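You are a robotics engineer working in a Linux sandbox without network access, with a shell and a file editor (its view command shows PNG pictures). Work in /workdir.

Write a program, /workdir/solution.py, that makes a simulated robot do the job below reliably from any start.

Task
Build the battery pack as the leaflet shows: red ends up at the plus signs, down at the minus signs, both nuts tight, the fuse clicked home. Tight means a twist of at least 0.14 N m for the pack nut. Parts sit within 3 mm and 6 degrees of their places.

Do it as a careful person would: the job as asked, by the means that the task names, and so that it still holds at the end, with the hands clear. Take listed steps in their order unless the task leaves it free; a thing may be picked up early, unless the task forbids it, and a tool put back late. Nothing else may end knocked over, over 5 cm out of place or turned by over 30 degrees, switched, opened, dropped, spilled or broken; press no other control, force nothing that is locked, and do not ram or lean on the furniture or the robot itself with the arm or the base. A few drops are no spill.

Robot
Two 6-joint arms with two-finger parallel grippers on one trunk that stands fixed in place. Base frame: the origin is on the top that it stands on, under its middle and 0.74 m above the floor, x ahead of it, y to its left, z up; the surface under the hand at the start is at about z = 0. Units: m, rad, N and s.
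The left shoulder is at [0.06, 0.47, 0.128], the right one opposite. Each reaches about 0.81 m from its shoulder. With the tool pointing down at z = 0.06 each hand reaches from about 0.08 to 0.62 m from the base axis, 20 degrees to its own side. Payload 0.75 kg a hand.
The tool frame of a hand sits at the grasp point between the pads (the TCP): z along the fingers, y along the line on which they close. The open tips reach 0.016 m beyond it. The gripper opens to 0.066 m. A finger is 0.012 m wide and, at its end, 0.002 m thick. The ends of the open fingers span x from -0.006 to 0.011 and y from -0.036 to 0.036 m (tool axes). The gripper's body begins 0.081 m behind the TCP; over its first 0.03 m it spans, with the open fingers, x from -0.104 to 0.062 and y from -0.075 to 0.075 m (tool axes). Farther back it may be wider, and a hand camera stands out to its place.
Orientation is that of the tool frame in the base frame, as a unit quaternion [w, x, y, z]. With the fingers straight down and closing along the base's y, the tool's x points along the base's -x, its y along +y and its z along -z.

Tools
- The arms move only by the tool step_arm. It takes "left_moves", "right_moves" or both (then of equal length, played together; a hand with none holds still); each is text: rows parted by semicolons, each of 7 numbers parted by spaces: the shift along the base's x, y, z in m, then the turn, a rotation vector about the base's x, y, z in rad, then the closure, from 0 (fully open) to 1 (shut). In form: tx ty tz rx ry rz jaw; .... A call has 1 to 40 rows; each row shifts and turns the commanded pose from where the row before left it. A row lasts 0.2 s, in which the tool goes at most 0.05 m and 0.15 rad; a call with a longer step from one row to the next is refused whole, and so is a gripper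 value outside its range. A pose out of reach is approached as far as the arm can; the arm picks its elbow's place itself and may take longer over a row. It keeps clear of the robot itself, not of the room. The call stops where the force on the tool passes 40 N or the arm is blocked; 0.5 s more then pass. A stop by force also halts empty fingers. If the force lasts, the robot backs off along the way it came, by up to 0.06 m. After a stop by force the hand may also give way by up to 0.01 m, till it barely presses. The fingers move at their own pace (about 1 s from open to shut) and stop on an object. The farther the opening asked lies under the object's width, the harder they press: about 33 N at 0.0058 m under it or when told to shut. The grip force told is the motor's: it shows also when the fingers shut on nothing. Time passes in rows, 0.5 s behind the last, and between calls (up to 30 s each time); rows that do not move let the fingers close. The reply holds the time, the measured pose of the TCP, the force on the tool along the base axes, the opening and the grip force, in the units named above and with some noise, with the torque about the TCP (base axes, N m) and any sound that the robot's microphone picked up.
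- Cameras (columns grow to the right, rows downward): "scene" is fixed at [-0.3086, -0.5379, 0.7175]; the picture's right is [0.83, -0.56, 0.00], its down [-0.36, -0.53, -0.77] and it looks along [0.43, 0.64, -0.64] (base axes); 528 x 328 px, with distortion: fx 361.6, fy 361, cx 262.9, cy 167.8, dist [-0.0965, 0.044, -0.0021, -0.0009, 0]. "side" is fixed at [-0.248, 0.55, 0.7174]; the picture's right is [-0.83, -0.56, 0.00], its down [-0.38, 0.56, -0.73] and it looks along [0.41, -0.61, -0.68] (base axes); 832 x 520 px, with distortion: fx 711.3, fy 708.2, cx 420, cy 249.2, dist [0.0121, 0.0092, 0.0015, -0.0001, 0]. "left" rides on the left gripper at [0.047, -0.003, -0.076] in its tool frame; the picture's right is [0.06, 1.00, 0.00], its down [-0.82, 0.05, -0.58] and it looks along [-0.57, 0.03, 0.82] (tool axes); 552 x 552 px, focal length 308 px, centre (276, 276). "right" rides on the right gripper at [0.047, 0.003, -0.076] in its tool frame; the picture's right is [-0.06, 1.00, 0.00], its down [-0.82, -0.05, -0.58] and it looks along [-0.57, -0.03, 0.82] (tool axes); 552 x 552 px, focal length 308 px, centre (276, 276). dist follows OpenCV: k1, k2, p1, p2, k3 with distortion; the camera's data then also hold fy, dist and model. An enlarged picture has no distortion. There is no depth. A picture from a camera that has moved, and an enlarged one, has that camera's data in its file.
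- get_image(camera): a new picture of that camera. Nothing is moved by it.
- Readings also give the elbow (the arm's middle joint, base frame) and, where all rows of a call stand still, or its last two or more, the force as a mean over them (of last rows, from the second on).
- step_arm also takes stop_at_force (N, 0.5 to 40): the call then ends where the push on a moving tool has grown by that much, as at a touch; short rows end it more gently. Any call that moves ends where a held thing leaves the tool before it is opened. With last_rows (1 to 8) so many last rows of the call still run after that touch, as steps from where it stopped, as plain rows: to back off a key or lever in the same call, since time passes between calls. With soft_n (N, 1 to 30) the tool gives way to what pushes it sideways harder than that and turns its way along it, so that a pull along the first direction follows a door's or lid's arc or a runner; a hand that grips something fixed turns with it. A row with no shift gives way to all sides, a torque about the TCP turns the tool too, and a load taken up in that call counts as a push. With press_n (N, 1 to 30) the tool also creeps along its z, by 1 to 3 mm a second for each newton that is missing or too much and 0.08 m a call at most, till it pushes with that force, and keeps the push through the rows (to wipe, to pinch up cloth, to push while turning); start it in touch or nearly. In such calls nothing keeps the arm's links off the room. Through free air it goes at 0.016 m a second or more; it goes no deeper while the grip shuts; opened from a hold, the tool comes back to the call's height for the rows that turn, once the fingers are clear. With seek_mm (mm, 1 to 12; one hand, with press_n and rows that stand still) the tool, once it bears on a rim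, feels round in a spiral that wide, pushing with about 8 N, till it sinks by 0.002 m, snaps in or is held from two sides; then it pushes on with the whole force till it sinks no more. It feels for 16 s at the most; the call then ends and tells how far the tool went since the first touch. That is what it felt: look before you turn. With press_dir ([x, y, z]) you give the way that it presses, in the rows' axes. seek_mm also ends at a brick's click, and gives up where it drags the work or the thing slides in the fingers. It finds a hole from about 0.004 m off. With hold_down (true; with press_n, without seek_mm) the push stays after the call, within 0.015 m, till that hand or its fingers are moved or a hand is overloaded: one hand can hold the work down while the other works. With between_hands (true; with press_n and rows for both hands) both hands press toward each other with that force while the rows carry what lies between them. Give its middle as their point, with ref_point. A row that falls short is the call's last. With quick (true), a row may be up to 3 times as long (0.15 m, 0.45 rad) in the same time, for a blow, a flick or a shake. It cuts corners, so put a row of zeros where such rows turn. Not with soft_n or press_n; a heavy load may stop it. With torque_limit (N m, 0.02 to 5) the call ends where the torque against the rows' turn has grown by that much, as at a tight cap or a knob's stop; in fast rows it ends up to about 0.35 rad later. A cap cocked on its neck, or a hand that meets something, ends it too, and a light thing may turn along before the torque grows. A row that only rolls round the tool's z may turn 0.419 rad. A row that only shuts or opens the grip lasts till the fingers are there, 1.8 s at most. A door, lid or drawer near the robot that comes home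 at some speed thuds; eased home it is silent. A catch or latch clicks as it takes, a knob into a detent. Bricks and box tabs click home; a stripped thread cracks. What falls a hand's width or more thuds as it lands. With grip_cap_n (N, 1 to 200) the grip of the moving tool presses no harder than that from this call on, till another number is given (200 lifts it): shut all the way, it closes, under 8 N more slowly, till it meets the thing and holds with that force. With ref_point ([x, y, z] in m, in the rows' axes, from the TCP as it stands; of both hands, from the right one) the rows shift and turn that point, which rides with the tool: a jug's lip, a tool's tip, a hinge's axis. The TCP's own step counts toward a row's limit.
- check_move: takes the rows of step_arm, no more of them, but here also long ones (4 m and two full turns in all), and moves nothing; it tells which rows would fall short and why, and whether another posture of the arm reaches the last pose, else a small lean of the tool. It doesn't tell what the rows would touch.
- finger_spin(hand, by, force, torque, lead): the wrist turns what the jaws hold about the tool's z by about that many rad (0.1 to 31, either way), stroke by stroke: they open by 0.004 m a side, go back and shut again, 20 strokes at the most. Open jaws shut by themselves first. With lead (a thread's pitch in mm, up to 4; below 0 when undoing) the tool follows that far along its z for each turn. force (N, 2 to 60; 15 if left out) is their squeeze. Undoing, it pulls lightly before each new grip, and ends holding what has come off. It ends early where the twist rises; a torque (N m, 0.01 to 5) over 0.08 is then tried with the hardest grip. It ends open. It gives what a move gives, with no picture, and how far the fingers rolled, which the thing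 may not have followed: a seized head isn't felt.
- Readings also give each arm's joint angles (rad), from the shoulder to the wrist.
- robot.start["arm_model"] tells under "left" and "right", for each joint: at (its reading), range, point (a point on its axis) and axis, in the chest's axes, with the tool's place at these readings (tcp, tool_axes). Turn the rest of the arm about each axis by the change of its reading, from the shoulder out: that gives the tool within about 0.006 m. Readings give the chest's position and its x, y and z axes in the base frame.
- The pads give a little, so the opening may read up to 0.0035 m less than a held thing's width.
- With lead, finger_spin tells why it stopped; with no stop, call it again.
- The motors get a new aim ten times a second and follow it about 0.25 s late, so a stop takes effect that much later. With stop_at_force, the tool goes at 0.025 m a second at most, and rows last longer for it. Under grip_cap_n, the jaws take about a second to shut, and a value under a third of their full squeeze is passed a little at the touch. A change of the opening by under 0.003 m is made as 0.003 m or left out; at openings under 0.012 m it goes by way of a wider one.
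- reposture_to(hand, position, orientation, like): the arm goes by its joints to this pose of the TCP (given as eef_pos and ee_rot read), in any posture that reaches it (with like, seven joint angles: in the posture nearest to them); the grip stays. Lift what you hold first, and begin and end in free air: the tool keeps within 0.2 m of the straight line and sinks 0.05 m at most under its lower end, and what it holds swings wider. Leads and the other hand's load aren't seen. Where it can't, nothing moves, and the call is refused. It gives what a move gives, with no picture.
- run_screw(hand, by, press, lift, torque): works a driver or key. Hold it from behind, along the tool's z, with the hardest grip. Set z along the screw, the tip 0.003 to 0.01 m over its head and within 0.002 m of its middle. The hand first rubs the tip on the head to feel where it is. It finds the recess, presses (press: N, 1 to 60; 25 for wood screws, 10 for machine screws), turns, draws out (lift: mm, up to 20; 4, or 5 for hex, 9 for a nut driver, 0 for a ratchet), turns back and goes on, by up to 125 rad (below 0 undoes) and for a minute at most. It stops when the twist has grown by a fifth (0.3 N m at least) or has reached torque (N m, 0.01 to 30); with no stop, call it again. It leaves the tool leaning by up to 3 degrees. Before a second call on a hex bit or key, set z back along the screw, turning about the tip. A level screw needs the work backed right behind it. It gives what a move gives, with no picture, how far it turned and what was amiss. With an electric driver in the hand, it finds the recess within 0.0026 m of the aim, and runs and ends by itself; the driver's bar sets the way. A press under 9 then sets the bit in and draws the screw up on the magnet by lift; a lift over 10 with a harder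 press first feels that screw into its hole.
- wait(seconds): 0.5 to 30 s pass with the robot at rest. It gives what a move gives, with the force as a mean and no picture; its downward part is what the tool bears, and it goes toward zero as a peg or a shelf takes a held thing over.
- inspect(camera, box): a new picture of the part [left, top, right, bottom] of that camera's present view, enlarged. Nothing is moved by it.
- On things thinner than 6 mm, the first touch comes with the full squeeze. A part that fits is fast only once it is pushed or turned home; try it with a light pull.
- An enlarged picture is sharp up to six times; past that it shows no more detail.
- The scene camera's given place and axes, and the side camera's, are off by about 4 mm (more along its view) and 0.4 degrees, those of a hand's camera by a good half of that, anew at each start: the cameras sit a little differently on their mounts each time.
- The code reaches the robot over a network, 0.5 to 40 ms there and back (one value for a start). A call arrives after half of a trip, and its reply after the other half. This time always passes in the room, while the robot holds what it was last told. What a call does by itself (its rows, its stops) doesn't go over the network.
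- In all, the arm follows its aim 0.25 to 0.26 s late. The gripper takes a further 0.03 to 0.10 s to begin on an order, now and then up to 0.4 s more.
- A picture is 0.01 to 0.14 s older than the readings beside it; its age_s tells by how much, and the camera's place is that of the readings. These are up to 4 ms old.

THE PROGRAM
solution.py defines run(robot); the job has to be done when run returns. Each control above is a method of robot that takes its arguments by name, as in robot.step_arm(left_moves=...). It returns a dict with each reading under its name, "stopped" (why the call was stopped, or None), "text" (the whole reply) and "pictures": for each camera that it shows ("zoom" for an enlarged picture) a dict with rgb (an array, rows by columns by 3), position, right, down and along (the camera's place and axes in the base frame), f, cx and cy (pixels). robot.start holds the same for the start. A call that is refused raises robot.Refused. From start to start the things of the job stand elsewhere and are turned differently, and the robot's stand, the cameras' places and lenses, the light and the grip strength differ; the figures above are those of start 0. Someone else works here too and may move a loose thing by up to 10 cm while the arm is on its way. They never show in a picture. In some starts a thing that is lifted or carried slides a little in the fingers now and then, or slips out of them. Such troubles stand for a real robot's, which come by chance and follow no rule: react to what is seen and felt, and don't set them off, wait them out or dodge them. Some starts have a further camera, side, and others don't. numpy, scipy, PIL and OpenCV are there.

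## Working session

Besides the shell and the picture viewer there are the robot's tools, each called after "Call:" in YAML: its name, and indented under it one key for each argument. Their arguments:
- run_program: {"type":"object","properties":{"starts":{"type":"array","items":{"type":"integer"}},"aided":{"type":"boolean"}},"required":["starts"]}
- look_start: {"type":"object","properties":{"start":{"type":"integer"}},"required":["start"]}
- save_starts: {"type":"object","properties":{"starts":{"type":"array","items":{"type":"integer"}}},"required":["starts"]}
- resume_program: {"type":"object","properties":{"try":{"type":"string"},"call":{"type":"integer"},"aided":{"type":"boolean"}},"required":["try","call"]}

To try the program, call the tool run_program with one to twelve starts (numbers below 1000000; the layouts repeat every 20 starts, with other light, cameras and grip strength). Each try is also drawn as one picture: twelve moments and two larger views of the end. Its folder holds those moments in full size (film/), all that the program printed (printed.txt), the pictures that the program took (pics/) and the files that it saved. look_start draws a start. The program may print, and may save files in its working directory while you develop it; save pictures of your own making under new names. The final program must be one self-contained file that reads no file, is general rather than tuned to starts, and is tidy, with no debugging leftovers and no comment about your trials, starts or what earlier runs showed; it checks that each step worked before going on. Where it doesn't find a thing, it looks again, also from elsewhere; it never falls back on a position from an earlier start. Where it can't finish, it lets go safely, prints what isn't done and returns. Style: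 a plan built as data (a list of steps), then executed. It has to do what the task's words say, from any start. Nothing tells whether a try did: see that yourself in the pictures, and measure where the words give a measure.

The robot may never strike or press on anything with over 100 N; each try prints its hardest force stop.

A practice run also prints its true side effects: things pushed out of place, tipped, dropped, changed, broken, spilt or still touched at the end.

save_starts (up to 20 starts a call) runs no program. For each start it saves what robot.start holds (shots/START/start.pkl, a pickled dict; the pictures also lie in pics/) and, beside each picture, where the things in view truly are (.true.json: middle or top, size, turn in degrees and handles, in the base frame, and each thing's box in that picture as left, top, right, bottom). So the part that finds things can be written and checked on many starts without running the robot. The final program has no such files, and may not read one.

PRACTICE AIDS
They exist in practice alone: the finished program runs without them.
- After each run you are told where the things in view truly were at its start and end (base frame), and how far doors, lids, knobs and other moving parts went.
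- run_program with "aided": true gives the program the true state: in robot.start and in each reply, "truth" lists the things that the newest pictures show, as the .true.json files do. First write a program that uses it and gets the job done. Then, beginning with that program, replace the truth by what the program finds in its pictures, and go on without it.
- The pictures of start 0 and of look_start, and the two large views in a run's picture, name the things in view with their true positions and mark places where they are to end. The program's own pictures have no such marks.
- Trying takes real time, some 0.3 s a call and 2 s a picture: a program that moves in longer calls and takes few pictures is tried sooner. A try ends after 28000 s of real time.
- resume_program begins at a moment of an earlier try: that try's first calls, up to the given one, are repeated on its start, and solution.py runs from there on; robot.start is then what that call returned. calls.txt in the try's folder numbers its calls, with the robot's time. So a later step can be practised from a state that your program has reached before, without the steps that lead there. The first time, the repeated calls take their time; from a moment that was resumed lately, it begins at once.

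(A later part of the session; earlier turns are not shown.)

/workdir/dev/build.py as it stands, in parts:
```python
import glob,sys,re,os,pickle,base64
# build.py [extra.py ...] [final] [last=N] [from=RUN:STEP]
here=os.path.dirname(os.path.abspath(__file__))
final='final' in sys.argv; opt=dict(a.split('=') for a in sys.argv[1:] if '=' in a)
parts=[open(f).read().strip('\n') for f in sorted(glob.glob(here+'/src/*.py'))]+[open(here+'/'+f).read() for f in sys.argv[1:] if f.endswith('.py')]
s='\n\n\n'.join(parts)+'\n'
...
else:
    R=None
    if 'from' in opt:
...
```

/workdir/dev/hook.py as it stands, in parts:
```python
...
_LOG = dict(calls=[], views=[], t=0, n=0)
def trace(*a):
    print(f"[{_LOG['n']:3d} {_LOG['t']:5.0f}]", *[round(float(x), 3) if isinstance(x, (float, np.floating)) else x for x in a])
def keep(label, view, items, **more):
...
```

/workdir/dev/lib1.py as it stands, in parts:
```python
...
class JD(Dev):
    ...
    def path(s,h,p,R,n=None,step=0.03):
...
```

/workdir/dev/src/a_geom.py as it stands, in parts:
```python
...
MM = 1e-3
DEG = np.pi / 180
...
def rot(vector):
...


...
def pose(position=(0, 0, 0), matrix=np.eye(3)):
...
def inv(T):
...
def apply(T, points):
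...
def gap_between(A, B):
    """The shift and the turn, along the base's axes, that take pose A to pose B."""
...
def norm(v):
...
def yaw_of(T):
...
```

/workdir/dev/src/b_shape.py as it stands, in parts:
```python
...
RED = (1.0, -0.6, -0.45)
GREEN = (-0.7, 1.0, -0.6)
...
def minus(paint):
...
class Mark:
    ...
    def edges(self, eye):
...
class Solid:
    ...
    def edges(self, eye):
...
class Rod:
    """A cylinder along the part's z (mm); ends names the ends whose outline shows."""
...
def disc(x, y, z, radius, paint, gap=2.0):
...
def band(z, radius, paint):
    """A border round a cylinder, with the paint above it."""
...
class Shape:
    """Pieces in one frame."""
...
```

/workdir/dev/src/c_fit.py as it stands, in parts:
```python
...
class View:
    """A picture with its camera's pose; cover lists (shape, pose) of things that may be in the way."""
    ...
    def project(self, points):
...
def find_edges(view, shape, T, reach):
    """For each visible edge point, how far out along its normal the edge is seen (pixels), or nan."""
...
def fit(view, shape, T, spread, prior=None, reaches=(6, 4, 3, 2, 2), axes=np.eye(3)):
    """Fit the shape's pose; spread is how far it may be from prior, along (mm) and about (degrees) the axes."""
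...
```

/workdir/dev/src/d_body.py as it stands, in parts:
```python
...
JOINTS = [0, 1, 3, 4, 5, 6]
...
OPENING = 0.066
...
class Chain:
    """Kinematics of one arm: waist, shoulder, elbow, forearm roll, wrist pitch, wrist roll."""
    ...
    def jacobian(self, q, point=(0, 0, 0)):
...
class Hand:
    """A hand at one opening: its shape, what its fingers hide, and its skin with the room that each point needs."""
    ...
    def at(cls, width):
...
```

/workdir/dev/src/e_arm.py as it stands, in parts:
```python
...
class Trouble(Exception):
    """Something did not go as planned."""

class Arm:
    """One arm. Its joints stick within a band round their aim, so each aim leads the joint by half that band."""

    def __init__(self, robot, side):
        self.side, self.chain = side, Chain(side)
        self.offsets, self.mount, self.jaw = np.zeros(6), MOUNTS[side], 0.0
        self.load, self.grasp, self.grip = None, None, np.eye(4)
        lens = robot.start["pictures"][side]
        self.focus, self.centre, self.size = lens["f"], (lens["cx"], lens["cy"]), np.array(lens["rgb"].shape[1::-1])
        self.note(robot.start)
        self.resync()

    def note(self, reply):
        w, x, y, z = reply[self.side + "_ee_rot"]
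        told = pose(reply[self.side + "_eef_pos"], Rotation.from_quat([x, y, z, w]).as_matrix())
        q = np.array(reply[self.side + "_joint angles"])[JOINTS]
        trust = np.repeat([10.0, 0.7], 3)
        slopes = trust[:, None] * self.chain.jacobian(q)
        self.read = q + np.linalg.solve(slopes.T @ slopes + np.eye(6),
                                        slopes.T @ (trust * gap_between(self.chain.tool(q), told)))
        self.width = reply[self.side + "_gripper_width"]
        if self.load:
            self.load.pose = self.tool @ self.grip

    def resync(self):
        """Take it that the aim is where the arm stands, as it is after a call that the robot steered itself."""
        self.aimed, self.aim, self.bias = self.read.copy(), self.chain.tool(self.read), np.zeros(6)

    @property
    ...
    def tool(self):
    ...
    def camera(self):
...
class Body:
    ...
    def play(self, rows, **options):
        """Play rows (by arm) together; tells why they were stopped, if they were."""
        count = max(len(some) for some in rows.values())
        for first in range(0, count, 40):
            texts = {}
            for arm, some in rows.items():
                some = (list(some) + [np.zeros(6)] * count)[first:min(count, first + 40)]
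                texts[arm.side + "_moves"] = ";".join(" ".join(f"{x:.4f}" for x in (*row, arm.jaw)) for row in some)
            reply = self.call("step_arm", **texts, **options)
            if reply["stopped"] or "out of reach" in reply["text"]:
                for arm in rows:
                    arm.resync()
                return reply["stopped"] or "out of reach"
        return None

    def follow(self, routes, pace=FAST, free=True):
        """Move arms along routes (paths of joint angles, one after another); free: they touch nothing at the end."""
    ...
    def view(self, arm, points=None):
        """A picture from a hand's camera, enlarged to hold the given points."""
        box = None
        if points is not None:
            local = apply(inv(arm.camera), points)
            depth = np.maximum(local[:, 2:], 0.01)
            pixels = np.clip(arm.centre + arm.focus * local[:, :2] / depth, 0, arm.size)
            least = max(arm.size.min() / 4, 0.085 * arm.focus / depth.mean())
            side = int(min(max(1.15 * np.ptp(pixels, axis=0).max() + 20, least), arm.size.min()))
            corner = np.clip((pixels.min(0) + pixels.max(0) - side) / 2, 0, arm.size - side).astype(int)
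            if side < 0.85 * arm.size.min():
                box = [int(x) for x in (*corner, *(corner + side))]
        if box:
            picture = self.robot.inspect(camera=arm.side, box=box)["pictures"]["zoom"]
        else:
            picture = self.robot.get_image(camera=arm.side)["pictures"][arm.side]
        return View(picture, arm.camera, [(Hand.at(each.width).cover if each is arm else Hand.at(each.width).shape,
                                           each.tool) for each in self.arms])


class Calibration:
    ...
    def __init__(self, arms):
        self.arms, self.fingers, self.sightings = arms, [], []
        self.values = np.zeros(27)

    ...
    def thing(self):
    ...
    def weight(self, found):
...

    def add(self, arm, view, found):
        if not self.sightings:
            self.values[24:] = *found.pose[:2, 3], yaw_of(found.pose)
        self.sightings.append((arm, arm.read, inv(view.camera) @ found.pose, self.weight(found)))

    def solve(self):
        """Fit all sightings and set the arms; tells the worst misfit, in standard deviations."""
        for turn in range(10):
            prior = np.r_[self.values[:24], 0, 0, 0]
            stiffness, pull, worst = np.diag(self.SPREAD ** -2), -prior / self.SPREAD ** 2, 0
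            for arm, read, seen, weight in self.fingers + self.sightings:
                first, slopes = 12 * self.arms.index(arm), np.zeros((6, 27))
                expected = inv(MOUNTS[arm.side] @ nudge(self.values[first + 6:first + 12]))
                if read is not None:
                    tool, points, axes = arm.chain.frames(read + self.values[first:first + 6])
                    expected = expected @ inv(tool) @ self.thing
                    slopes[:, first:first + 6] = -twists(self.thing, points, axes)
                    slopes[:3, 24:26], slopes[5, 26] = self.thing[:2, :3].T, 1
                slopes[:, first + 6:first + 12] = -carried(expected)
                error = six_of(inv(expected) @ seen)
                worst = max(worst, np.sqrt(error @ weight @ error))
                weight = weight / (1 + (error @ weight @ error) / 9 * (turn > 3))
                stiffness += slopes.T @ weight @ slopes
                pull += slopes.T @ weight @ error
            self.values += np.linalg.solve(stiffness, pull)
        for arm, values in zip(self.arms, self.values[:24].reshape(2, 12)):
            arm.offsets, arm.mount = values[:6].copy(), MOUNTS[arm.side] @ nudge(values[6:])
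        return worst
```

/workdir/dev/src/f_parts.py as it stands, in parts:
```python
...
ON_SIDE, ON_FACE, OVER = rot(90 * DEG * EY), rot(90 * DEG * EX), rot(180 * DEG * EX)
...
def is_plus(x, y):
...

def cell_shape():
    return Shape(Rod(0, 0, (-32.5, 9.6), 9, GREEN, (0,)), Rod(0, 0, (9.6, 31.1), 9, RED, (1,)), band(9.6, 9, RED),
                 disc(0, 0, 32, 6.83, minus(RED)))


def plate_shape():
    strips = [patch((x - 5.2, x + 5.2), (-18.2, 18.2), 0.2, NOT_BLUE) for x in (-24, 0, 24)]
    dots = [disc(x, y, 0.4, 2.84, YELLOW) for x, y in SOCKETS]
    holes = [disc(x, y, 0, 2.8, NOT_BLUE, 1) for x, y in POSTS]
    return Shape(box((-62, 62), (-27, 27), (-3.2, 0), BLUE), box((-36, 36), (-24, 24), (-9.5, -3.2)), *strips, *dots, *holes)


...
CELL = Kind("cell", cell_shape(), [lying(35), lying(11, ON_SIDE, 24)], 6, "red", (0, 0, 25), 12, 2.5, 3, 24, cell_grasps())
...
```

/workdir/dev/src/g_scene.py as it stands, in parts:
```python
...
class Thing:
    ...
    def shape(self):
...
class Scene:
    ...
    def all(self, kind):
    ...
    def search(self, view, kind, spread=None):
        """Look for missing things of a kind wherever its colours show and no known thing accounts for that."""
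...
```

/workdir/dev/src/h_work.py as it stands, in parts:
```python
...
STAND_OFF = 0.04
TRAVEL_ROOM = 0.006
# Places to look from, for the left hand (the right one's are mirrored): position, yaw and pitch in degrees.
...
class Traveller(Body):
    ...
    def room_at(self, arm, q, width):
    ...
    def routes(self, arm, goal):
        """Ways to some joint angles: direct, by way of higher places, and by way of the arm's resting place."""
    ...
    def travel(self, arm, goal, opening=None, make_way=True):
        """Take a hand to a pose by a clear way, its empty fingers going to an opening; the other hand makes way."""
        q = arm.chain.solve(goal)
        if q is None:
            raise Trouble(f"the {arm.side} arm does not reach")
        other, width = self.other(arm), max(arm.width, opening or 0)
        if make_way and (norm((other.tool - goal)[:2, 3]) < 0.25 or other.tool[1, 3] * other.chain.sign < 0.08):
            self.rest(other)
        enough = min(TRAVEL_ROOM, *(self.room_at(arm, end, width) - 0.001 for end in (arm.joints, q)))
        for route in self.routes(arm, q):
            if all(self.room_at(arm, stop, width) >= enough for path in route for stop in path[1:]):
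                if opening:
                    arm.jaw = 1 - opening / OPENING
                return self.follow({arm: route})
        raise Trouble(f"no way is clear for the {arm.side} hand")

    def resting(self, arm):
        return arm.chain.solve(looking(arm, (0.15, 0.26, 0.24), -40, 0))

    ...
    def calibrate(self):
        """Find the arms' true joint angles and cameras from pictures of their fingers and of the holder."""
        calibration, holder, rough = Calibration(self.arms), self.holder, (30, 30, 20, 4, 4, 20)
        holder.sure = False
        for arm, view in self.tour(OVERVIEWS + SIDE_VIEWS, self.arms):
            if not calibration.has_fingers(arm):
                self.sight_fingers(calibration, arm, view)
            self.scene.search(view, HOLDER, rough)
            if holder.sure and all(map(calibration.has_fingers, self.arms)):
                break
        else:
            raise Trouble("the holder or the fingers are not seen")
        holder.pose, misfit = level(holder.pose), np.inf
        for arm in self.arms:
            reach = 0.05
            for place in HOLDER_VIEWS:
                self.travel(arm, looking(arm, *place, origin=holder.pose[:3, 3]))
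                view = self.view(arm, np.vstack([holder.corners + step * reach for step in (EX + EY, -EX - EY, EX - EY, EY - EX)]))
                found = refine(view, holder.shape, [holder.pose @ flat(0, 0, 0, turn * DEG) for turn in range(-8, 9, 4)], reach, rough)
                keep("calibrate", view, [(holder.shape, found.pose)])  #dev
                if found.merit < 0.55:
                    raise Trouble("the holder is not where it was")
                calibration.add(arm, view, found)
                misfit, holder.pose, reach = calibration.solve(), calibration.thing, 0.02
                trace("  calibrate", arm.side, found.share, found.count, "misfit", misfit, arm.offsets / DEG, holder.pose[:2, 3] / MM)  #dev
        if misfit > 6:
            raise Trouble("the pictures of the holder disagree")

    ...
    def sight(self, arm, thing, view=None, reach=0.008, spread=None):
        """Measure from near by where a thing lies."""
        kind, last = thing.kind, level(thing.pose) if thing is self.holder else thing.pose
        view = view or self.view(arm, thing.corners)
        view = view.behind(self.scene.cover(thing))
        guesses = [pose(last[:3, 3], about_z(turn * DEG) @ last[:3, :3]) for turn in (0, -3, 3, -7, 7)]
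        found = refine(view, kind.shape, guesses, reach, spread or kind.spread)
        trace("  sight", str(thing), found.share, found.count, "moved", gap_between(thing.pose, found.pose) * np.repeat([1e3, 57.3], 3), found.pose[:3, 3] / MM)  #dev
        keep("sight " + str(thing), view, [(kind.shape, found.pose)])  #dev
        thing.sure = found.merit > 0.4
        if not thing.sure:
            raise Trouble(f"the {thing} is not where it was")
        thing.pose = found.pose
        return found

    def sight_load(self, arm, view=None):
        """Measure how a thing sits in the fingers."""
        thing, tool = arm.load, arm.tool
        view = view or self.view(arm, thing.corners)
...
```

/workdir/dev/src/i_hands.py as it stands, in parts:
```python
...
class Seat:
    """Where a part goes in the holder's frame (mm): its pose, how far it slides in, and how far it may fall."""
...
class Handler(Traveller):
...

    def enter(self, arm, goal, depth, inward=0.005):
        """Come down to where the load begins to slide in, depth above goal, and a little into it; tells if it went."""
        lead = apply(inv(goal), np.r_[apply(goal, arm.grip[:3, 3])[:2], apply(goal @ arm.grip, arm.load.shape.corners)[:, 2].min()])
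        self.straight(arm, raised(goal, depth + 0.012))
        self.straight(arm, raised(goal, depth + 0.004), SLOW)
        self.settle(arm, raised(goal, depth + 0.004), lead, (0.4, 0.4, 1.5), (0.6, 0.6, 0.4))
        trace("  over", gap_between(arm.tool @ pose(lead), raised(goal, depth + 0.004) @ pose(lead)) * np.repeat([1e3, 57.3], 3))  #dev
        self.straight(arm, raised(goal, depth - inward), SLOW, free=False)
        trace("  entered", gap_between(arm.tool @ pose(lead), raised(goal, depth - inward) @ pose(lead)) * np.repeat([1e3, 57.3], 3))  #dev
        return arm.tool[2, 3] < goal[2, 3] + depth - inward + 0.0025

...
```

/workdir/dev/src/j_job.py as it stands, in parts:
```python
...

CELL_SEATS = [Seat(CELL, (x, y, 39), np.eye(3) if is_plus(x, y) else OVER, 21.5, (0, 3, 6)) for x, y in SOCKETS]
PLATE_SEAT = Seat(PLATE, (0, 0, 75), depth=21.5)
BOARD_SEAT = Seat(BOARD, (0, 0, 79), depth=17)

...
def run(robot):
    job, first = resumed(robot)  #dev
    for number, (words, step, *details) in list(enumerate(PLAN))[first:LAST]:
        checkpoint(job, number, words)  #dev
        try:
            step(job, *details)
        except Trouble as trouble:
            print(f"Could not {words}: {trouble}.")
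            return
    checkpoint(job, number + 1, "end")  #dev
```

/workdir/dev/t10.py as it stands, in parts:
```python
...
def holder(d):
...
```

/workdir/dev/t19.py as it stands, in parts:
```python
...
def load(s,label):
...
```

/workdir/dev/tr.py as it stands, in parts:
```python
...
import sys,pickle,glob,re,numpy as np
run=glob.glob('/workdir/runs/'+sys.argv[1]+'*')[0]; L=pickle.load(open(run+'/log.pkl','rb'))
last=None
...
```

View /workdir/dev/t.png

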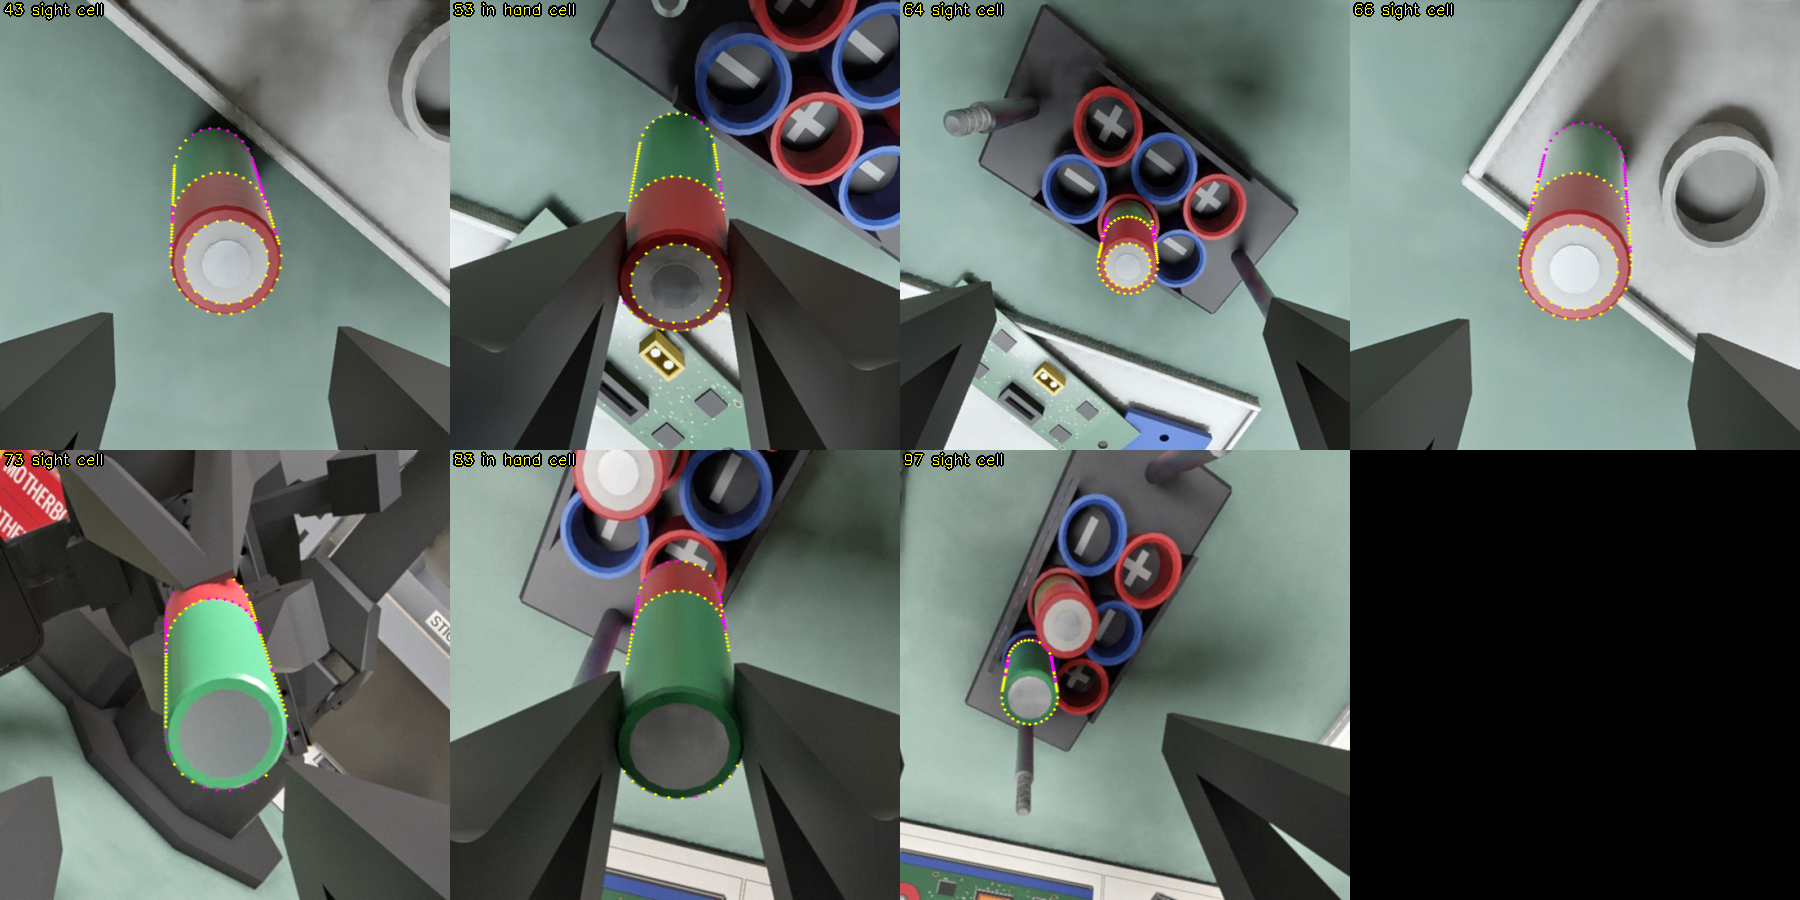

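```bash
cd /workdir/dev; cat > dv.py <<'E'
import glob,pickle,re,sys
def trace(*a): print(*a)
def keep(*a,**k): pass
for _f in sorted(glob.glob('/workdir/dev/src/*.py')): exec(open(_f).read())
np.set_printoptions(precision=2, suppress=True, linewidth=200)
def logs(prefix): return [(d.split('/')[-1],pickle.load(open(d+'/log.pkl','rb'))) for d in sorted(glob.glob('/workdir/runs/'+prefix+'*'))]
def kept(prefix,label):
    out=[]
    for name,L in logs(prefix):
        for v in L['views']:
            if re.search(label,v['label']):
                rgb=cv2.imdecode(np.frombuffer(v['rgb'],np.uint8),1)[:,:,::-1]
                V=View(dict(rgb=rgb,f=v['f'],cx=v['cx'],cy=v['cy']),v['camera'])
                r=[c['reply'] for c in L['calls'][:v['n']] if 'left_gripper_width' in c['reply']]
                if len(v['cover'])>=2 and r:
                    ws=[r[-1][s+'_gripper_width'] for s in('left','right')]
                    V.cover=[(Hand.at(w).cover if norm((T-V.camera)[:3,3])<0.1 else Hand.at(w).shape,T) for w,T in zip(ws,v['cover'][:2])]
                V.name,V.n,V.label,V.T,V.rec,V.truth=name,v['n'],v['label'],v['items'][0][0] if v['items'] else None,v,L['calls'][v['n']-1]['reply'].get('truth')
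                out.append(V)
    return out
def refine_dims(make,p0,items,spread=(9,9,9,5,5,5),prior=1.0,rounds=4):
    """items: [view,T]; joint fit of the dims p and all poses"""
    p=np.array(p0,float); items=[[v,T] for v,T in items]
    for it in range(rounds):
        S=make(*p); H=np.diag(np.ones(len(p))/np.square(prior)); g=-H@(p-p0); tot=[]
        for item in items:
            v=item[0]; F=fit(v,S,item[1],spread,reaches=(4,3,2,2)); T=item[1]=F.pose; tot.append(F.share)
            P,px,n,gap=find_edges(v,S,T,3); ok=np.isfinite(gap); P,px,n,gap=P[ok],px[ok],n[ok],gap[ok]
            moved=P+1e-6*np.concatenate([np.eye(3)[:,None]+0*P,np.cross(np.eye(3)[:,None],P)])
            A=1e6*np.sum((v.project(apply(T,moved))-px)*n,axis=2).T; B=[]
            for k in range(len(p)):
                q=p.copy(); q[k]+=0.01; S2=make(*q); P2=np.vstack([pc.edges(apply(inv(T),v.camera[:3,3])) for pc in S2.pieces])[:,:3]
                P2=P2[np.argmin(np.linalg.norm(P[:,None]-P2,axis=2),axis=1)]; d=np.sum((v.project(apply(T,P2))-px)*n,axis=1)/0.01
                B.append(np.where(np.linalg.norm(P2-P,axis=1)<5e-5,d,0))
            B=np.array(B).T; w=1/(1+(gap/1.2)**2)**2/4
            AA=A.T@(w[:,None]*A)+np.diag(1/(np.array(spread)*np.repeat([MM,DEG],3))**2); AB=A.T@(w[:,None]*B); K=np.linalg.solve(AA,AB)
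            H+=B.T@(w[:,None]*B)-AB.T@K; g+=B.T@(w*gap)-K.T@(A.T@(w*gap))
        p+=np.linalg.solve(H,g); print(p,'sd',np.sqrt(np.diag(np.linalg.inv(H))),'share',np.mean(tot).round(3))
    return p,items
def sheet(items,cols=4,w=450):
    out=[]
    for v,pairs in items:
        im=v.rgb.astype(np.uint8)[:,:,::-1].copy(); k=w/max(im.shape[:2]); im=cv2.resize(im,None,fx=k,fy=k,interpolation=cv2.INTER_AREA if k<1 else cv2.INTER_CUBIC)
        for S,T in pairs:
            P,px,n,f=find_edges(v,S,T,2)
            for p,ff in zip(px,f): cv2.circle(im,tuple(((p+.5)*k*16-8).astype(int)),14,(0,255,255) if abs(ff)<1 else (255,0,255),-1,cv2.LINE_AA,4)
        o=np.zeros((w,w,3),np.uint8); o[:im.shape[0],:im.shape[1]]=im[:w,:w]
        for c,t in(((0,0,0),3),((0,255,255),1)): cv2.putText(o,f"{getattr(v,'name','')} {getattr(v,'n','')}",(3,14),0,.5,c,t)
        out.append(o)
    while len(out)%cols: out.append(np.zeros((w,w,3),np.uint8))
    cv2.imwrite('/workdir/dev/t.png',np.vstack([np.hstack(out[i:i+cols]) for i in range(0,len(out),cols)]))
E
cat > t21.py <<'E'
exec(open('dv.py').read())
V=[v for v in kept('011','cell') if v.n not in (64,97,63,100,77,114)]
def make(g,b,r,zr,rr,rg): return Shape(Rod(0,0,(g,b),9,GREEN,(0,)),Rod(0,0,(b,r),9,RED,(1,)),band(b,9,RED),disc(0,0,zr,rr,minus(RED)),disc(0,0,-32.5,rg,minus(GREEN)))
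p,items=refine_dims(make,[-31.8,9.6,31.1,32,6.83,6.85],[(v,v.T) for v in V],rounds=5)
for v,T in items:
    t=min([t for t in v.truth if t['name']=='pack cell'],key=lambda t:norm(t['centre']-T[:3,3]))
    print(v.name,v.n,v.label,(T[:3,3]-t['centre'])/MM,(v.T[:3,3]-t['centre'])/MM,T[2,2].round(2))
E
python t21.py
```

```text
[-31.66   9.12  30.65  31.44   6.87   6.83] sd [0.14 0.3  0.38 0.39 0.03 0.04] share 0.809
[-31.55   8.94  30.49  31.23   6.89   6.81] sd [0.12 0.29 0.37 0.37 0.03 0.03] share 0.829
[-31.45   8.85  30.42  31.13   6.89   6.79] sd [0.12 0.28 0.36 0.37 0.03 0.03] share 0.834
[-31.39   8.82  30.4   31.11   6.9    6.77] sd [0.12 0.28 0.36 0.37 0.03 0.03] share 0.84
[-31.36   8.83  30.42  31.12   6.9    6.75] sd [0.12 0.28 0.36 0.37 0.03 0.03] share 0.841
011_start0 45 sight cell [-2.73  0.89  1.43] [-2.75  0.91  1.22] 1.0
011_start0 52 in hand cell [-2.35  1.39  1.18] [-2.36  1.46  1.01] 1.0
011_start0 65 in hand cell [-2.7   0.7   0.55] [-2.7   0.75  0.34] 1.0
011_start0 79 sight cell [-3.45  0.8   1.73] [-3.47  0.82  1.49] 1.0
011_start0 89 sight cell [-2.5  -3.47 -0.71] [-2.66 -2.49 -0.84] 0.01
011_start0 91 sight cell [-2.53 -3.29 -0.27] [-2.71 -2.51 -0.38] 0.01
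011_start0 93 sight cell [-1.78 -4.76 -0.14] [-2.22 -3.33 -0.29] 0.01
011_start0 103 in hand cell [-1.72 -0.46  0.75] [-1.21  0.12 -1.87] -1.0
011_start4 43 sight cell [-1.46  0.4   1.53] [-1.5   0.45  1.43] 1.0
011_start4 53 in hand cell [-0.99  0.78  0.35] [-1.02  0.84  0.18] 1.0
011_start4 66 sight cell [-0.93  1.92  1.54] [-0.95  1.95  1.22] 1.0
011_start4 73 sight cell [-1.2  -2.09  0.11] [-1.36 -0.85 -0.05] 0.02
011_start4 83 in hand cell [-2.54  0.28  1.17] [-1.83  0.34 -0.77] -1.0
011_start5 42 sight cell [ 5.83 -2.37  1.5 ] [ 5.79 -2.35  1.39] 1.0
011_start5 49 in hand cell [ 4.59 -2.76  0.22] [ 4.54 -2.72  0.07] 1.0
011_start5 65 sight cell [ 5.68 -3.59  1.35] [ 5.66 -3.57  1.08] 1.0
011_start5 72 sight cell [ 6.   -8.22  1.1 ] [ 5.91 -7.5   1.04] 0.02
011_start5 74 sight cell [ 5.92 -7.86  1.67] [ 5.76 -7.1   1.58] 0.02
011_start5 76 sight cell [ 5.42 -7.31  1.67] [ 5.66 -8.22  1.82] 0.02
011_start5 86 in hand cell [ 4.1  -3.65  1.35] [ 5.14 -3.64 -1.53] -1.0
```

```bash
cd /workdir/dev; cat > t22.py <<'E'
exec(open('dv.py').read())
def lags(L,side):
    ch=Chain(side); cmd=None; out=[]
    for i,c in enumerate(L['calls']):
        r=c['reply']
        if c['name']!='step_arm': continue
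        w,x,y,z=r[side+'_ee_rot']; told=pose(r[side+'_eef_pos'],Rotation.from_quat([x,y,z,w]).as_matrix())
        q=np.array(r[side+'_joint angles'])[JOINTS]; trust=np.repeat([10.,.7],3); sl=trust[:,None]*ch.jacobian(q)
        q=q+np.linalg.solve(sl.T@sl+np.eye(6),sl.T@(trust*gap_between(ch.tool(q),told)))
        rows=c['args'].get(side+'_moves')
        if cmd is None:
            if not rows: cmd=ch.tool(q); continue
            cmd=np.eye(4); first=True
        if rows:
            for row in rows.split(';'):
                s=np.array(row.split(),float); cmd=pose(cmd[:3,3]+s[:3],rot(s[3:6])@cmd[:3,:3])
        out.append((i+1,r['time'],bool(rows),ch.solve(cmd),q,len(rows.split(';')) if rows else 0))
    return out
name,L=logs('011_start0')[0]
prev=None
for n,t,mv,a,q,k in lags(L,'left'):
    if 44<=n<=86 and prev is not None and a is not None: print(n,round(t,1),k,'daim',(a-prev[0])/DEG,'dq',(q-prev[1])/DEG,'lag',(a-q)/DEG)
    prev=(a if a is not None else q,q)
E
python t22.py
```

```text
44 113.7 8 daim [ 15.1   31.74  -5.79  -1.69 -25.38 -20.17] dq [ 14.69  30.99  -4.99  -1.16 -25.34 -20.47] lag [ 0.08  0.57 -0.7  -0.43 -0.27 -0.32]
46 115.2 3 daim [-0.44  1.5   2.89  0.76 -3.89  2.69] dq [-0.25  1.31  2.18  0.82 -3.73  2.03] lag [-0.11  0.76  0.01 -0.49 -0.44  0.35]
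47 116.2 2 daim [ 0.09 -0.99 -0.36 -0.45 -0.45  0.14] dq [ 0.    0.01  0.16 -0.42 -0.47  0.16] lag [-0.02 -0.24 -0.51 -0.52 -0.41  0.32]
48 118.1 7 daim [ 0.23  2.71  1.9   0.08 -2.97  0.21] dq [ 0.1   1.46  1.7   0.02 -3.4   0.11] lag [ 0.11  1.   -0.32 -0.45  0.01  0.42]
49 119.0 1 daim [0. 0. 0. 0. 0. 0.] dq [ 0.06  0.04  0.09  0.01 -0.09  0.02] lag [ 0.05  0.96 -0.4  -0.47  0.11  0.4 ]
50 120.4 4 daim [-0.06 -4.69 -3.36  0.07  5.44 -0.26] dq [-0.09 -2.45 -2.83  0.16  5.49 -0.13] lag [ 0.08 -1.29 -0.92 -0.55  0.06  0.27]
51 125.2 14 daim [ -4.85  21.84 -37.93   0.45  18.92 -19.44] dq [ -4.92  19.95 -38.7    0.41  19.27 -19.17] lag [ 0.15  0.6  -0.15 -0.51 -0.29  0.  ]
54 127.9 6 daim [ 4.34  0.3   6.66 -0.2  -6.98  4.23] dq [ 4.25  0.21  7.11  0.02 -7.6   4.19] lag [ 0.24  0.69 -0.6  -0.72  0.33  0.05]
55 129.2 4 daim [ 0.09  0.38  0.55 -0.11 -0.78 -0.6 ] dq [ 0.13  0.49  0.55 -0.31 -0.67 -0.54] lag [ 0.2   0.58 -0.6  -0.52  0.23 -0.01]
56 130.1 2 daim [-0.11 -2.38 -0.4   0.4   0.22  0.57] dq [-0.04 -0.01 -0.01  0.51  0.19  0.05] lag [ 0.13 -1.79 -0.99 -0.63  0.25  0.51]
57 131.1 2 daim [-0.05  0.05 -0.02 -0.52 -0.29  0.18] dq [-0.01 -0.05 -0.15 -0.35  0.09  0.31] lag [ 0.09 -1.69 -0.85 -0.81 -0.13  0.38]
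58 132.0 2 daim [-0.01  1.17 -0.17  0.17 -0.16 -0.42] dq [-0.02  0.01 -0.05  0.   -0.57 -0.01] lag [ 0.1  -0.53 -0.97 -0.64  0.28 -0.04]
59 132.9 2 daim [-0.01 -0.01 -0.03  0.24  0.71 -0.1 ] dq [ 0.01  0.01 -0.08  0.22  0.66 -0.02] lag [ 0.08 -0.54 -0.92 -0.62  0.34 -0.12]
60 133.9 2 daim [ 0.01  0.02 -0.09 -0.46 -0.47 -0.08] dq [-0.01 -0.02  0.02 -0.34 -0.27 -0.48] lag [ 0.09 -0.5  -1.04 -0.74  0.13  0.29]
61 135.4 5 daim [ 0.16  1.49  1.72  0.4  -1.7   0.63] dq [ 0.05  0.12  0.68  0.15 -1.01  0.38] lag [ 0.21  0.88  0.01 -0.49 -0.56  0.54]
63 136.6 3 daim [-0.14 -3.16 -3.25 -0.18  3.76 -0.17] dq [-0.04 -0.35 -2.   -0.05  2.88 -0.01] lag [ 0.11 -1.93 -1.24 -0.62  0.32  0.37]
64 138.5 4 daim [-4.29 -0.22 -6.93  0.01  7.   -4.31] dq [-4.23 -0.24 -6.99  0.09  6.85 -3.76] lag [ 0.04 -1.92 -1.18 -0.71  0.47 -0.18]
67 141.1 6 daim [ 4.64  1.97  9.03 -0.41 -8.8   4.45] dq [ 4.41 -0.28  8.45 -0.63 -8.43  3.81] lag [ 0.27  0.33 -0.6  -0.49  0.1   0.46]
68 142.4 4 daim [-0.27  0.37  0.71  0.55 -1.29  0.23] dq [-0.17  0.13  0.6   0.79 -1.17  0.09] lag [ 0.17  0.56 -0.49 -0.73 -0.02  0.6 ]
69 143.4 2 daim [ 0.07  0.17 -0.49 -0.37  0.26 -0.21] dq [ 0.03  0.13  0.01 -0.53 -0.21  0.07] lag [ 0.2   0.6  -0.99 -0.57  0.45  0.32]
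70 144.3 2 daim [ 0.04  0.1   0.01  0.5   0.18 -0.01] dq [ 0.08  0.12 -0.05  0.17  0.13 -0.04] lag [ 0.16  0.58 -0.93 -0.23  0.5   0.35]
71 145.2 2 daim [ 0.08  0.13 -0.03 -0.21 -0.24  0.04] dq [-0.01  0.2   0.03  0.04  0.02 -0.01] lag [ 0.24  0.51 -0.98 -0.48  0.25  0.39]
72 146.6 4 daim [ 0.16  0.28  1.57 -0.29 -1.72  0.31] dq [ 0.06  0.21  0.88 -0.02 -1.36  0.02] lag [ 0.35  0.57 -0.29 -0.75 -0.12  0.68]
73 148.5 7 daim [-0.12  0.98  1.69 -0.   -2.66  0.01] dq [-0.    0.79  1.64  0.01 -2.51 -0.  ] lag [ 0.23  0.76 -0.24 -0.75 -0.27  0.69]
74 150.6 1 daim [0. 0. 0. 0. 0. 0.] dq [-0.   -0.03  0.05 -0.   -0.03 -0.  ] lag [ 0.23  0.79 -0.29 -0.75 -0.24  0.69]
75 152.1 5 daim [ 0.   -4.71 -6.57  0.3   8.44 -0.28] dq [ 0.05 -1.98 -5.86  0.14  7.95  0.02] lag [ 0.19 -1.95 -1.01 -0.59  0.26  0.4 ]
76 153.4 1 daim [0. 0. 0. 0. 0. 0.] dq [-0.02 -0.22 -0.04 -0.04 -0.11 -0.  ] lag [ 0.21 -1.72 -0.97 -0.55  0.37  0.4 ]
78 160.2 6 daim [-14.21 -14.36  25.2   -1.08  -7.55  13.36] dq [-13.89 -14.47  23.94  -1.18  -6.88  13.24] lag [-0.12 -1.62  0.29 -0.45 -0.3   0.52]
80 161.8 4 daim [-0.5   1.99  5.43  0.95 -7.19 -1.25] dq [-0.7  -0.08  5.73  0.79 -7.14 -0.72] lag [ 0.08  0.46 -0.01 -0.3  -0.35 -0.01]
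81 162.7 2 daim [ 0.31 -1.1  -0.42 -0.13 -0.44 -0.27] dq [ 0.1  -0.04  0.22  0.22 -0.9  -0.4 ] lag [ 0.28 -0.6  -0.65 -0.65  0.11  0.12]
82 164.6 7 daim [ 0.07  2.6   1.86 -0.34 -2.53  0.55] dq [ 0.12  0.88  1.77 -0.27 -2.55  0.2 ] lag [ 0.23  1.12 -0.56 -0.72  0.13  0.48]
83 165.6 2 daim [-0.08 -0.09 -0.76 -0.1   0.02  0.09] dq [-0.03  0.06 -0.02 -0.13 -0.23 -0.02] lag [ 0.17  0.98 -1.3  -0.69  0.38  0.59]
84 166.5 2 daim [-0.03  0.23  0.5   0.21 -0.77  0.05] dq [-0.01  0.05  0.05 -0.03 -0.74 -0.02] lag [ 0.15  1.16 -0.85 -0.45  0.35  0.66]
85 167.4 1 daim [0. 0. 0. 0. 0. 0.] dq [ 0.01  0.16 -0.03  0.04  0.06  0.33] lag [ 0.14  0.99 -0.82 -0.49  0.29  0.34]
86 168.8 4 daim [ 0.   -4.31 -3.37  0.02  5.68  0.09] dq [ 0.13 -2.02 -3.04 -0.16  5.67  0.13] lag [ 0.02 -1.3  -1.15 -0.31  0.31  0.3 ]
```

```bash
cd /workdir/dev; cat > t23.py <<'E'
exec(open('dv.py').read())
np.set_printoptions(precision=4)
name,L=logs('011_start0')[0]
for i,c in enumerate(L['calls'][43:62]):
    r=c['reply']
    if c['name']=='step_arm': print(i+44,r['right_eef_pos'],r['right_ee_rot'],r['right_joint angles'],r['right_elbow'])
    else: print(i+44,c['name'],list(r.keys()), r['text'][:300])
E
python t23.py; cat /workdir/runs/011_start0/pics/$(ls /workdir/runs/011_start0/pics | grep json | grep -v true | sed -n 20p)
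```

```text
44 [0.15, -0.2604, 0.2523] [-0.002, -0.347, 0.938, 0.011] [1.148, -0.438, 0.0, 1.918, 0.019, 1.649, 0.442] [0.0301, -0.537, 0.4251]
45 inspect ['stopped', 'text', '3.07 times; it has an f, cx and cy of its own', 'truth'] 3.07 times; it has an f, cx and cy of its own
46 [0.15, -0.2607, 0.2522] [-0.002, -0.346, 0.938, 0.011] [1.148, -0.438, 0.0, 1.92, 0.019, 1.649, 0.442] [0.0301, -0.537, 0.4251]
47 [0.1499, -0.2608, 0.2522] [-0.002, -0.346, 0.938, 0.011] [1.148, -0.44, 0.0, 1.92, 0.019, 1.649, 0.442] [0.0301, -0.537, 0.4251]
48 [0.1499, -0.2611, 0.2523] [-0.002, -0.346, 0.938, 0.011] [1.147, -0.44, 0.0, 1.92, 0.019, 1.649, 0.442] [0.0301, -0.537, 0.4251]
49 [0.1499, -0.2612, 0.2523] [-0.002, -0.346, 0.938, 0.011] [1.147, -0.44, 0.0, 1.92, 0.019, 1.649, 0.442] [0.0301, -0.537, 0.4251]
50 [0.1499, -0.2614, 0.2523] [-0.002, -0.346, 0.938, 0.011] [1.147, -0.44, 0.0, 1.922, 0.019, 1.649, 0.442] [0.0299, -0.5381, 0.4249]
51 [0.1498, -0.2619, 0.2522] [-0.002, -0.346, 0.938, 0.01] [1.147, -0.442, 0.0, 1.922, 0.019, 1.651, 0.442] [0.0292, -0.5381, 0.4251]
52 inspect ['stopped', 'text', '2.42 times; it has an f, cx and cy of its own', 'truth'] 2.42 times; it has an f, cx and cy of its own
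53 inspect ['stopped', 'text', '1.78 times; it has an f, cx and cy of its own', 'truth'] 1.78 times; it has an f, cx and cy of its own
54 [0.1498, -0.2621, 0.2523] [-0.002, -0.346, 0.938, 0.01] [1.147, -0.443, 0.0, 1.922, 0.019, 1.651, 0.442] [0.0292, -0.5381, 0.4251]
55 [0.1498, -0.2622, 0.2523] [-0.002, -0.346, 0.938, 0.01] [1.147, -0.443, 0.0, 1.922, 0.019, 1.651, 0.442] [0.0292, -0.5381, 0.4251]
56 [0.1498, -0.2622, 0.2524] [-0.002, -0.346, 0.938, 0.01] [1.147, -0.443, 0.0, 1.923, 0.019, 1.651, 0.442] [0.0292, -0.5381, 0.4251]
57 [0.1498, -0.2623, 0.2524] [-0.002, -0.346, 0.938, 0.01] [1.147, -0.443, 0.0, 1.923, 0.019, 1.651, 0.442] [0.0292, -0.5381, 0.4251]
58 [0.1498, -0.2624, 0.2524] [-0.002, -0.346, 0.938, 0.01] [1.147, -0.443, 0.0, 1.923, 0.019, 1.651, 0.442] [0.0292, -0.5381, 0.4251]
59 [0.1498, -0.2624, 0.2524] [-0.002, -0.346, 0.938, 0.01] [1.147, -0.443, 0.0, 1.923, 0.019, 1.651, 0.44] [0.0292, -0.5381, 0.4251]
60 [0.1499, -0.2626, 0.2525] [-0.002, -0.346, 0.938, 0.01] [1.147, -0.445, 0.0, 1.923, 0.019, 1.651, 0.44] [0.0291, -0.5393, 0.4249]
61 [0.1499, -0.2626, 0.2525] [-0.002, -0.346, 0.938, 0.01] [1.147, -0.445, 0.0, 1.923, 0.017, 1.651, 0.44] [0.0289, -0.539, 0.424]
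62 get_image ['stopped', 'text', 'taken', 'truth'] taken
{"position": [0.1036, 0.1532, 0.1816], "right": [0.9567, 0.2908, 0.007], "down": [0.2305, -0.7726, 0.5916], "along": [0.1774, -0.5644, -0.8063], "f": 945.9, "cx": 288.3, "cy": 527.5, "age_s": 0.032}
```

```bash
cd /workdir/dev; cat > ed.py <<'E'
import glob
def sub(old,new,count=1):
    hits=[f for f in sorted(glob.glob('/workdir/dev/src/*.py'))+['/workdir/dev/hook.py'] if old in open(f).read()]
    assert len(hits)==1,(hits,old[:60]); s=open(hits[0]).read(); assert count==0 or s.count(old)==count,(s.count(old),old[:60]); open(hits[0],'w').write(s.replace(old,new))
def redo(start,end,new):
    """replace from the text start up to (not including) the text end"""
    hits=[f for f in sorted(glob.glob('/workdir/dev/src/*.py')) if start in open(f).read()]
    assert len(hits)==1,(hits,start); s=open(hits[0]).read(); assert s.count(start)==1,start; i=s.index(start); j=s.index(end,i+len(start)) if end else len(s); open(hits[0],'w').write(s[:i]+new+s[j:])
E
python - <<'E'
from ed import *
redo('def cell_shape():','def plate_shape','''def cell_shape():
    return Shape(Rod(0, 0, (-31.35, 9.3), 9.1, GREEN, (0,)), Rod(0, 0, (9.3, 31.15), 9.1, RED, (1,)), band(9.3, 9.1, RED),
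                 disc(0, 0, 31.85, 6.98, minus(RED)), disc(0, 0, -32.5, 6.83, minus(GREEN)))


''')
sub('''Seat(CELL, (x, y, 39), np.eye(3) if is_plus(x, y) else OVER, 21.5, (0, 3, 6))''','''Seat(CELL, (x, y, 42), np.eye(3) if is_plus(x, y) else OVER, 18.5, (0, 3, 6))''')
sub('(0, 0, 75), depth=21.5','(0, 0, 78), depth=18')
sub('(0, 0, 79), depth=17','(0, 0, 81), depth=13.5')
sub('inward=0.005','inward=0.007')
sub('goal[2, 3] + depth - inward + 0.0025','goal[2, 3] + depth - inward / 2')
# travel room
sub('TRAVEL_ROOM = 0.006','TRAVEL_ROOM, WIDE_ROOM = 0.006, 0.02')
redo('        enough = min(TRAVEL_ROOM, *(self','    def resting','''        ends = [(arm.chain.tool(end), min(TRAVEL_ROOM, self.room_at(arm, end, width) - 0.001)) for end in (arm.joints, q)]

        def needed(stop, most):
            tool = arm.chain.tool(stop)
            return min(most, *(room + 0.15 * max(0.0, norm((tool - T)[:3, 3]) - 0.02) for T, room in ends))

        for most in (WIDE_ROOM, TRAVEL_ROOM):
            for route in self.routes(arm, q):
                if all(self.room_at(arm, stop, width) >= needed(stop, most) for path in route for stop in path[1:]):
                    if opening:
                        arm.jaw = 1 - opening / OPENING
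                    return self.follow({arm: route})
        raise Trouble(f"no way is clear for the {arm.side} hand")

''')
sub('''        thing.pose = found.pose
        return found
''','''        thing.pose = found.pose
        for holding in self.arms:
            if holding.load is thing:
                holding.grip = inv(holding.tool) @ found.pose
        return found
''')
# picture poses
redo('        lens = robot.start["pictures"][side]','    def resync','''        lens = robot.start["pictures"][side]
        self.focus, self.centre, self.size = lens["f"], (lens["cx"], lens["cy"]), np.array(lens["rgb"].shape[1::-1])
        self.note(robot.start)
        self.told_mount = inv(self.chain.tool(self.read)) @ told_camera(lens)
        self.resync()

    def note(self, reply):
        w, x, y, z = reply[self.side + "_ee_rot"]
        self.read, self.width = np.array(reply[self.side + "_joint angles"])[JOINTS], reply[self.side + "_gripper_width"]
        self.locate(pose(reply[self.side + "_eef_pos"], Rotation.from_quat([x, y, z, w]).as_matrix()))

    def locate(self, told):
        """Refine the joints' readings by the tool's pose, which is told more finely."""
        trust = np.repeat([10.0, 0.7], 3)
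        slopes = trust[:, None] * self.chain.jacobian(self.read)
        error = trust * gap_between(self.chain.tool(self.read), told)
        self.read = self.read + np.linalg.solve(slopes.T @ slopes + np.eye(6), slopes.T @ error)
        if self.load:
            self.load.pose = self.tool @ self.grip

''')
sub('''class Arm:
    """One arm.''','''def told_camera(picture):
    axes = np.array([picture[name] for name in ("right", "down", "along")]).T
    return pose(picture["position"], Rotation.from_matrix(axes).as_matrix())


class Arm:
    """One arm.''')
sub('''        return View(picture, arm.camera, [(Hand''','''        trace("   cam", gap_between(arm.chain.tool(arm.read), told_camera(picture) @ inv(arm.told_mount)) * np.repeat([1e3, 57.3], 3))  #dev
        return View(picture, arm.camera, [(Hand''')
# calibration refit
redo('    def add(self, arm, view, found):','    def solve(self):','''    def add(self, arm, view, found):
        if not self.sightings:
            self.values[24:] = *found.pose[:2, 3], yaw_of(found.pose)
        self.sightings.append((arm, arm.read, inv(view.camera) @ found.pose, self.weight(found)))
        self.pictures.append((view, found))

    def review(self, shape, spread):
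        """Fit each picture again, starting from where all the sightings together put the thing."""
        for k, ((arm, read, _, _), (view, old)) in enumerate(zip(self.sightings, self.pictures)):
            expected = view.camera @ inv(arm.chain.tool(read + arm.offsets) @ arm.mount) @ self.thing
            found = fit(view, shape, expected, spread)
            trace("  review", old.merit, found.merit)  #dev
            if found.merit > old.merit:
                self.sightings[k] = arm, read, inv(view.camera) @ found.pose, self.weight(found)

''')
sub('self.arms, self.fingers, self.sightings = arms, [], []','self.arms, self.fingers, self.sightings, self.pictures = arms, [], [], []')
sub('''        if misfit > 6:
            raise Trouble("the pictures of the holder disagree")''','''        calibration.review(holder.shape, rough)
        misfit, holder.pose = calibration.solve(), calibration.thing
        trace("  reviewed", misfit, holder.pose[:2, 3] / MM)  #dev
        if misfit > 6:
            raise Trouble("the pictures of the holder disagree")''')
sub('''    print(f"[{_LOG['n']:3d} {_LOG['t']:5.0f}]", *[round(float(x), 3) if isinstance(x, (float, np.floating)) else x for x in a])''','''    with open('trace.txt', 'a') as f: print(f"[{_LOG['n']:3d} {_LOG['t']:5.0f}]", *[round(float(x), 3) if isinstance(x, (float, np.floating)) else x for x in a], file=f)''')
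sub('''            print(f"Could not {words}: {trouble}.")
''','''            print(f"Could not {words}: {trouble}.")
            trace("TROUBLE", trouble)  #dev
''')
E
python build.py last=11
```

```text
1712 lines
```

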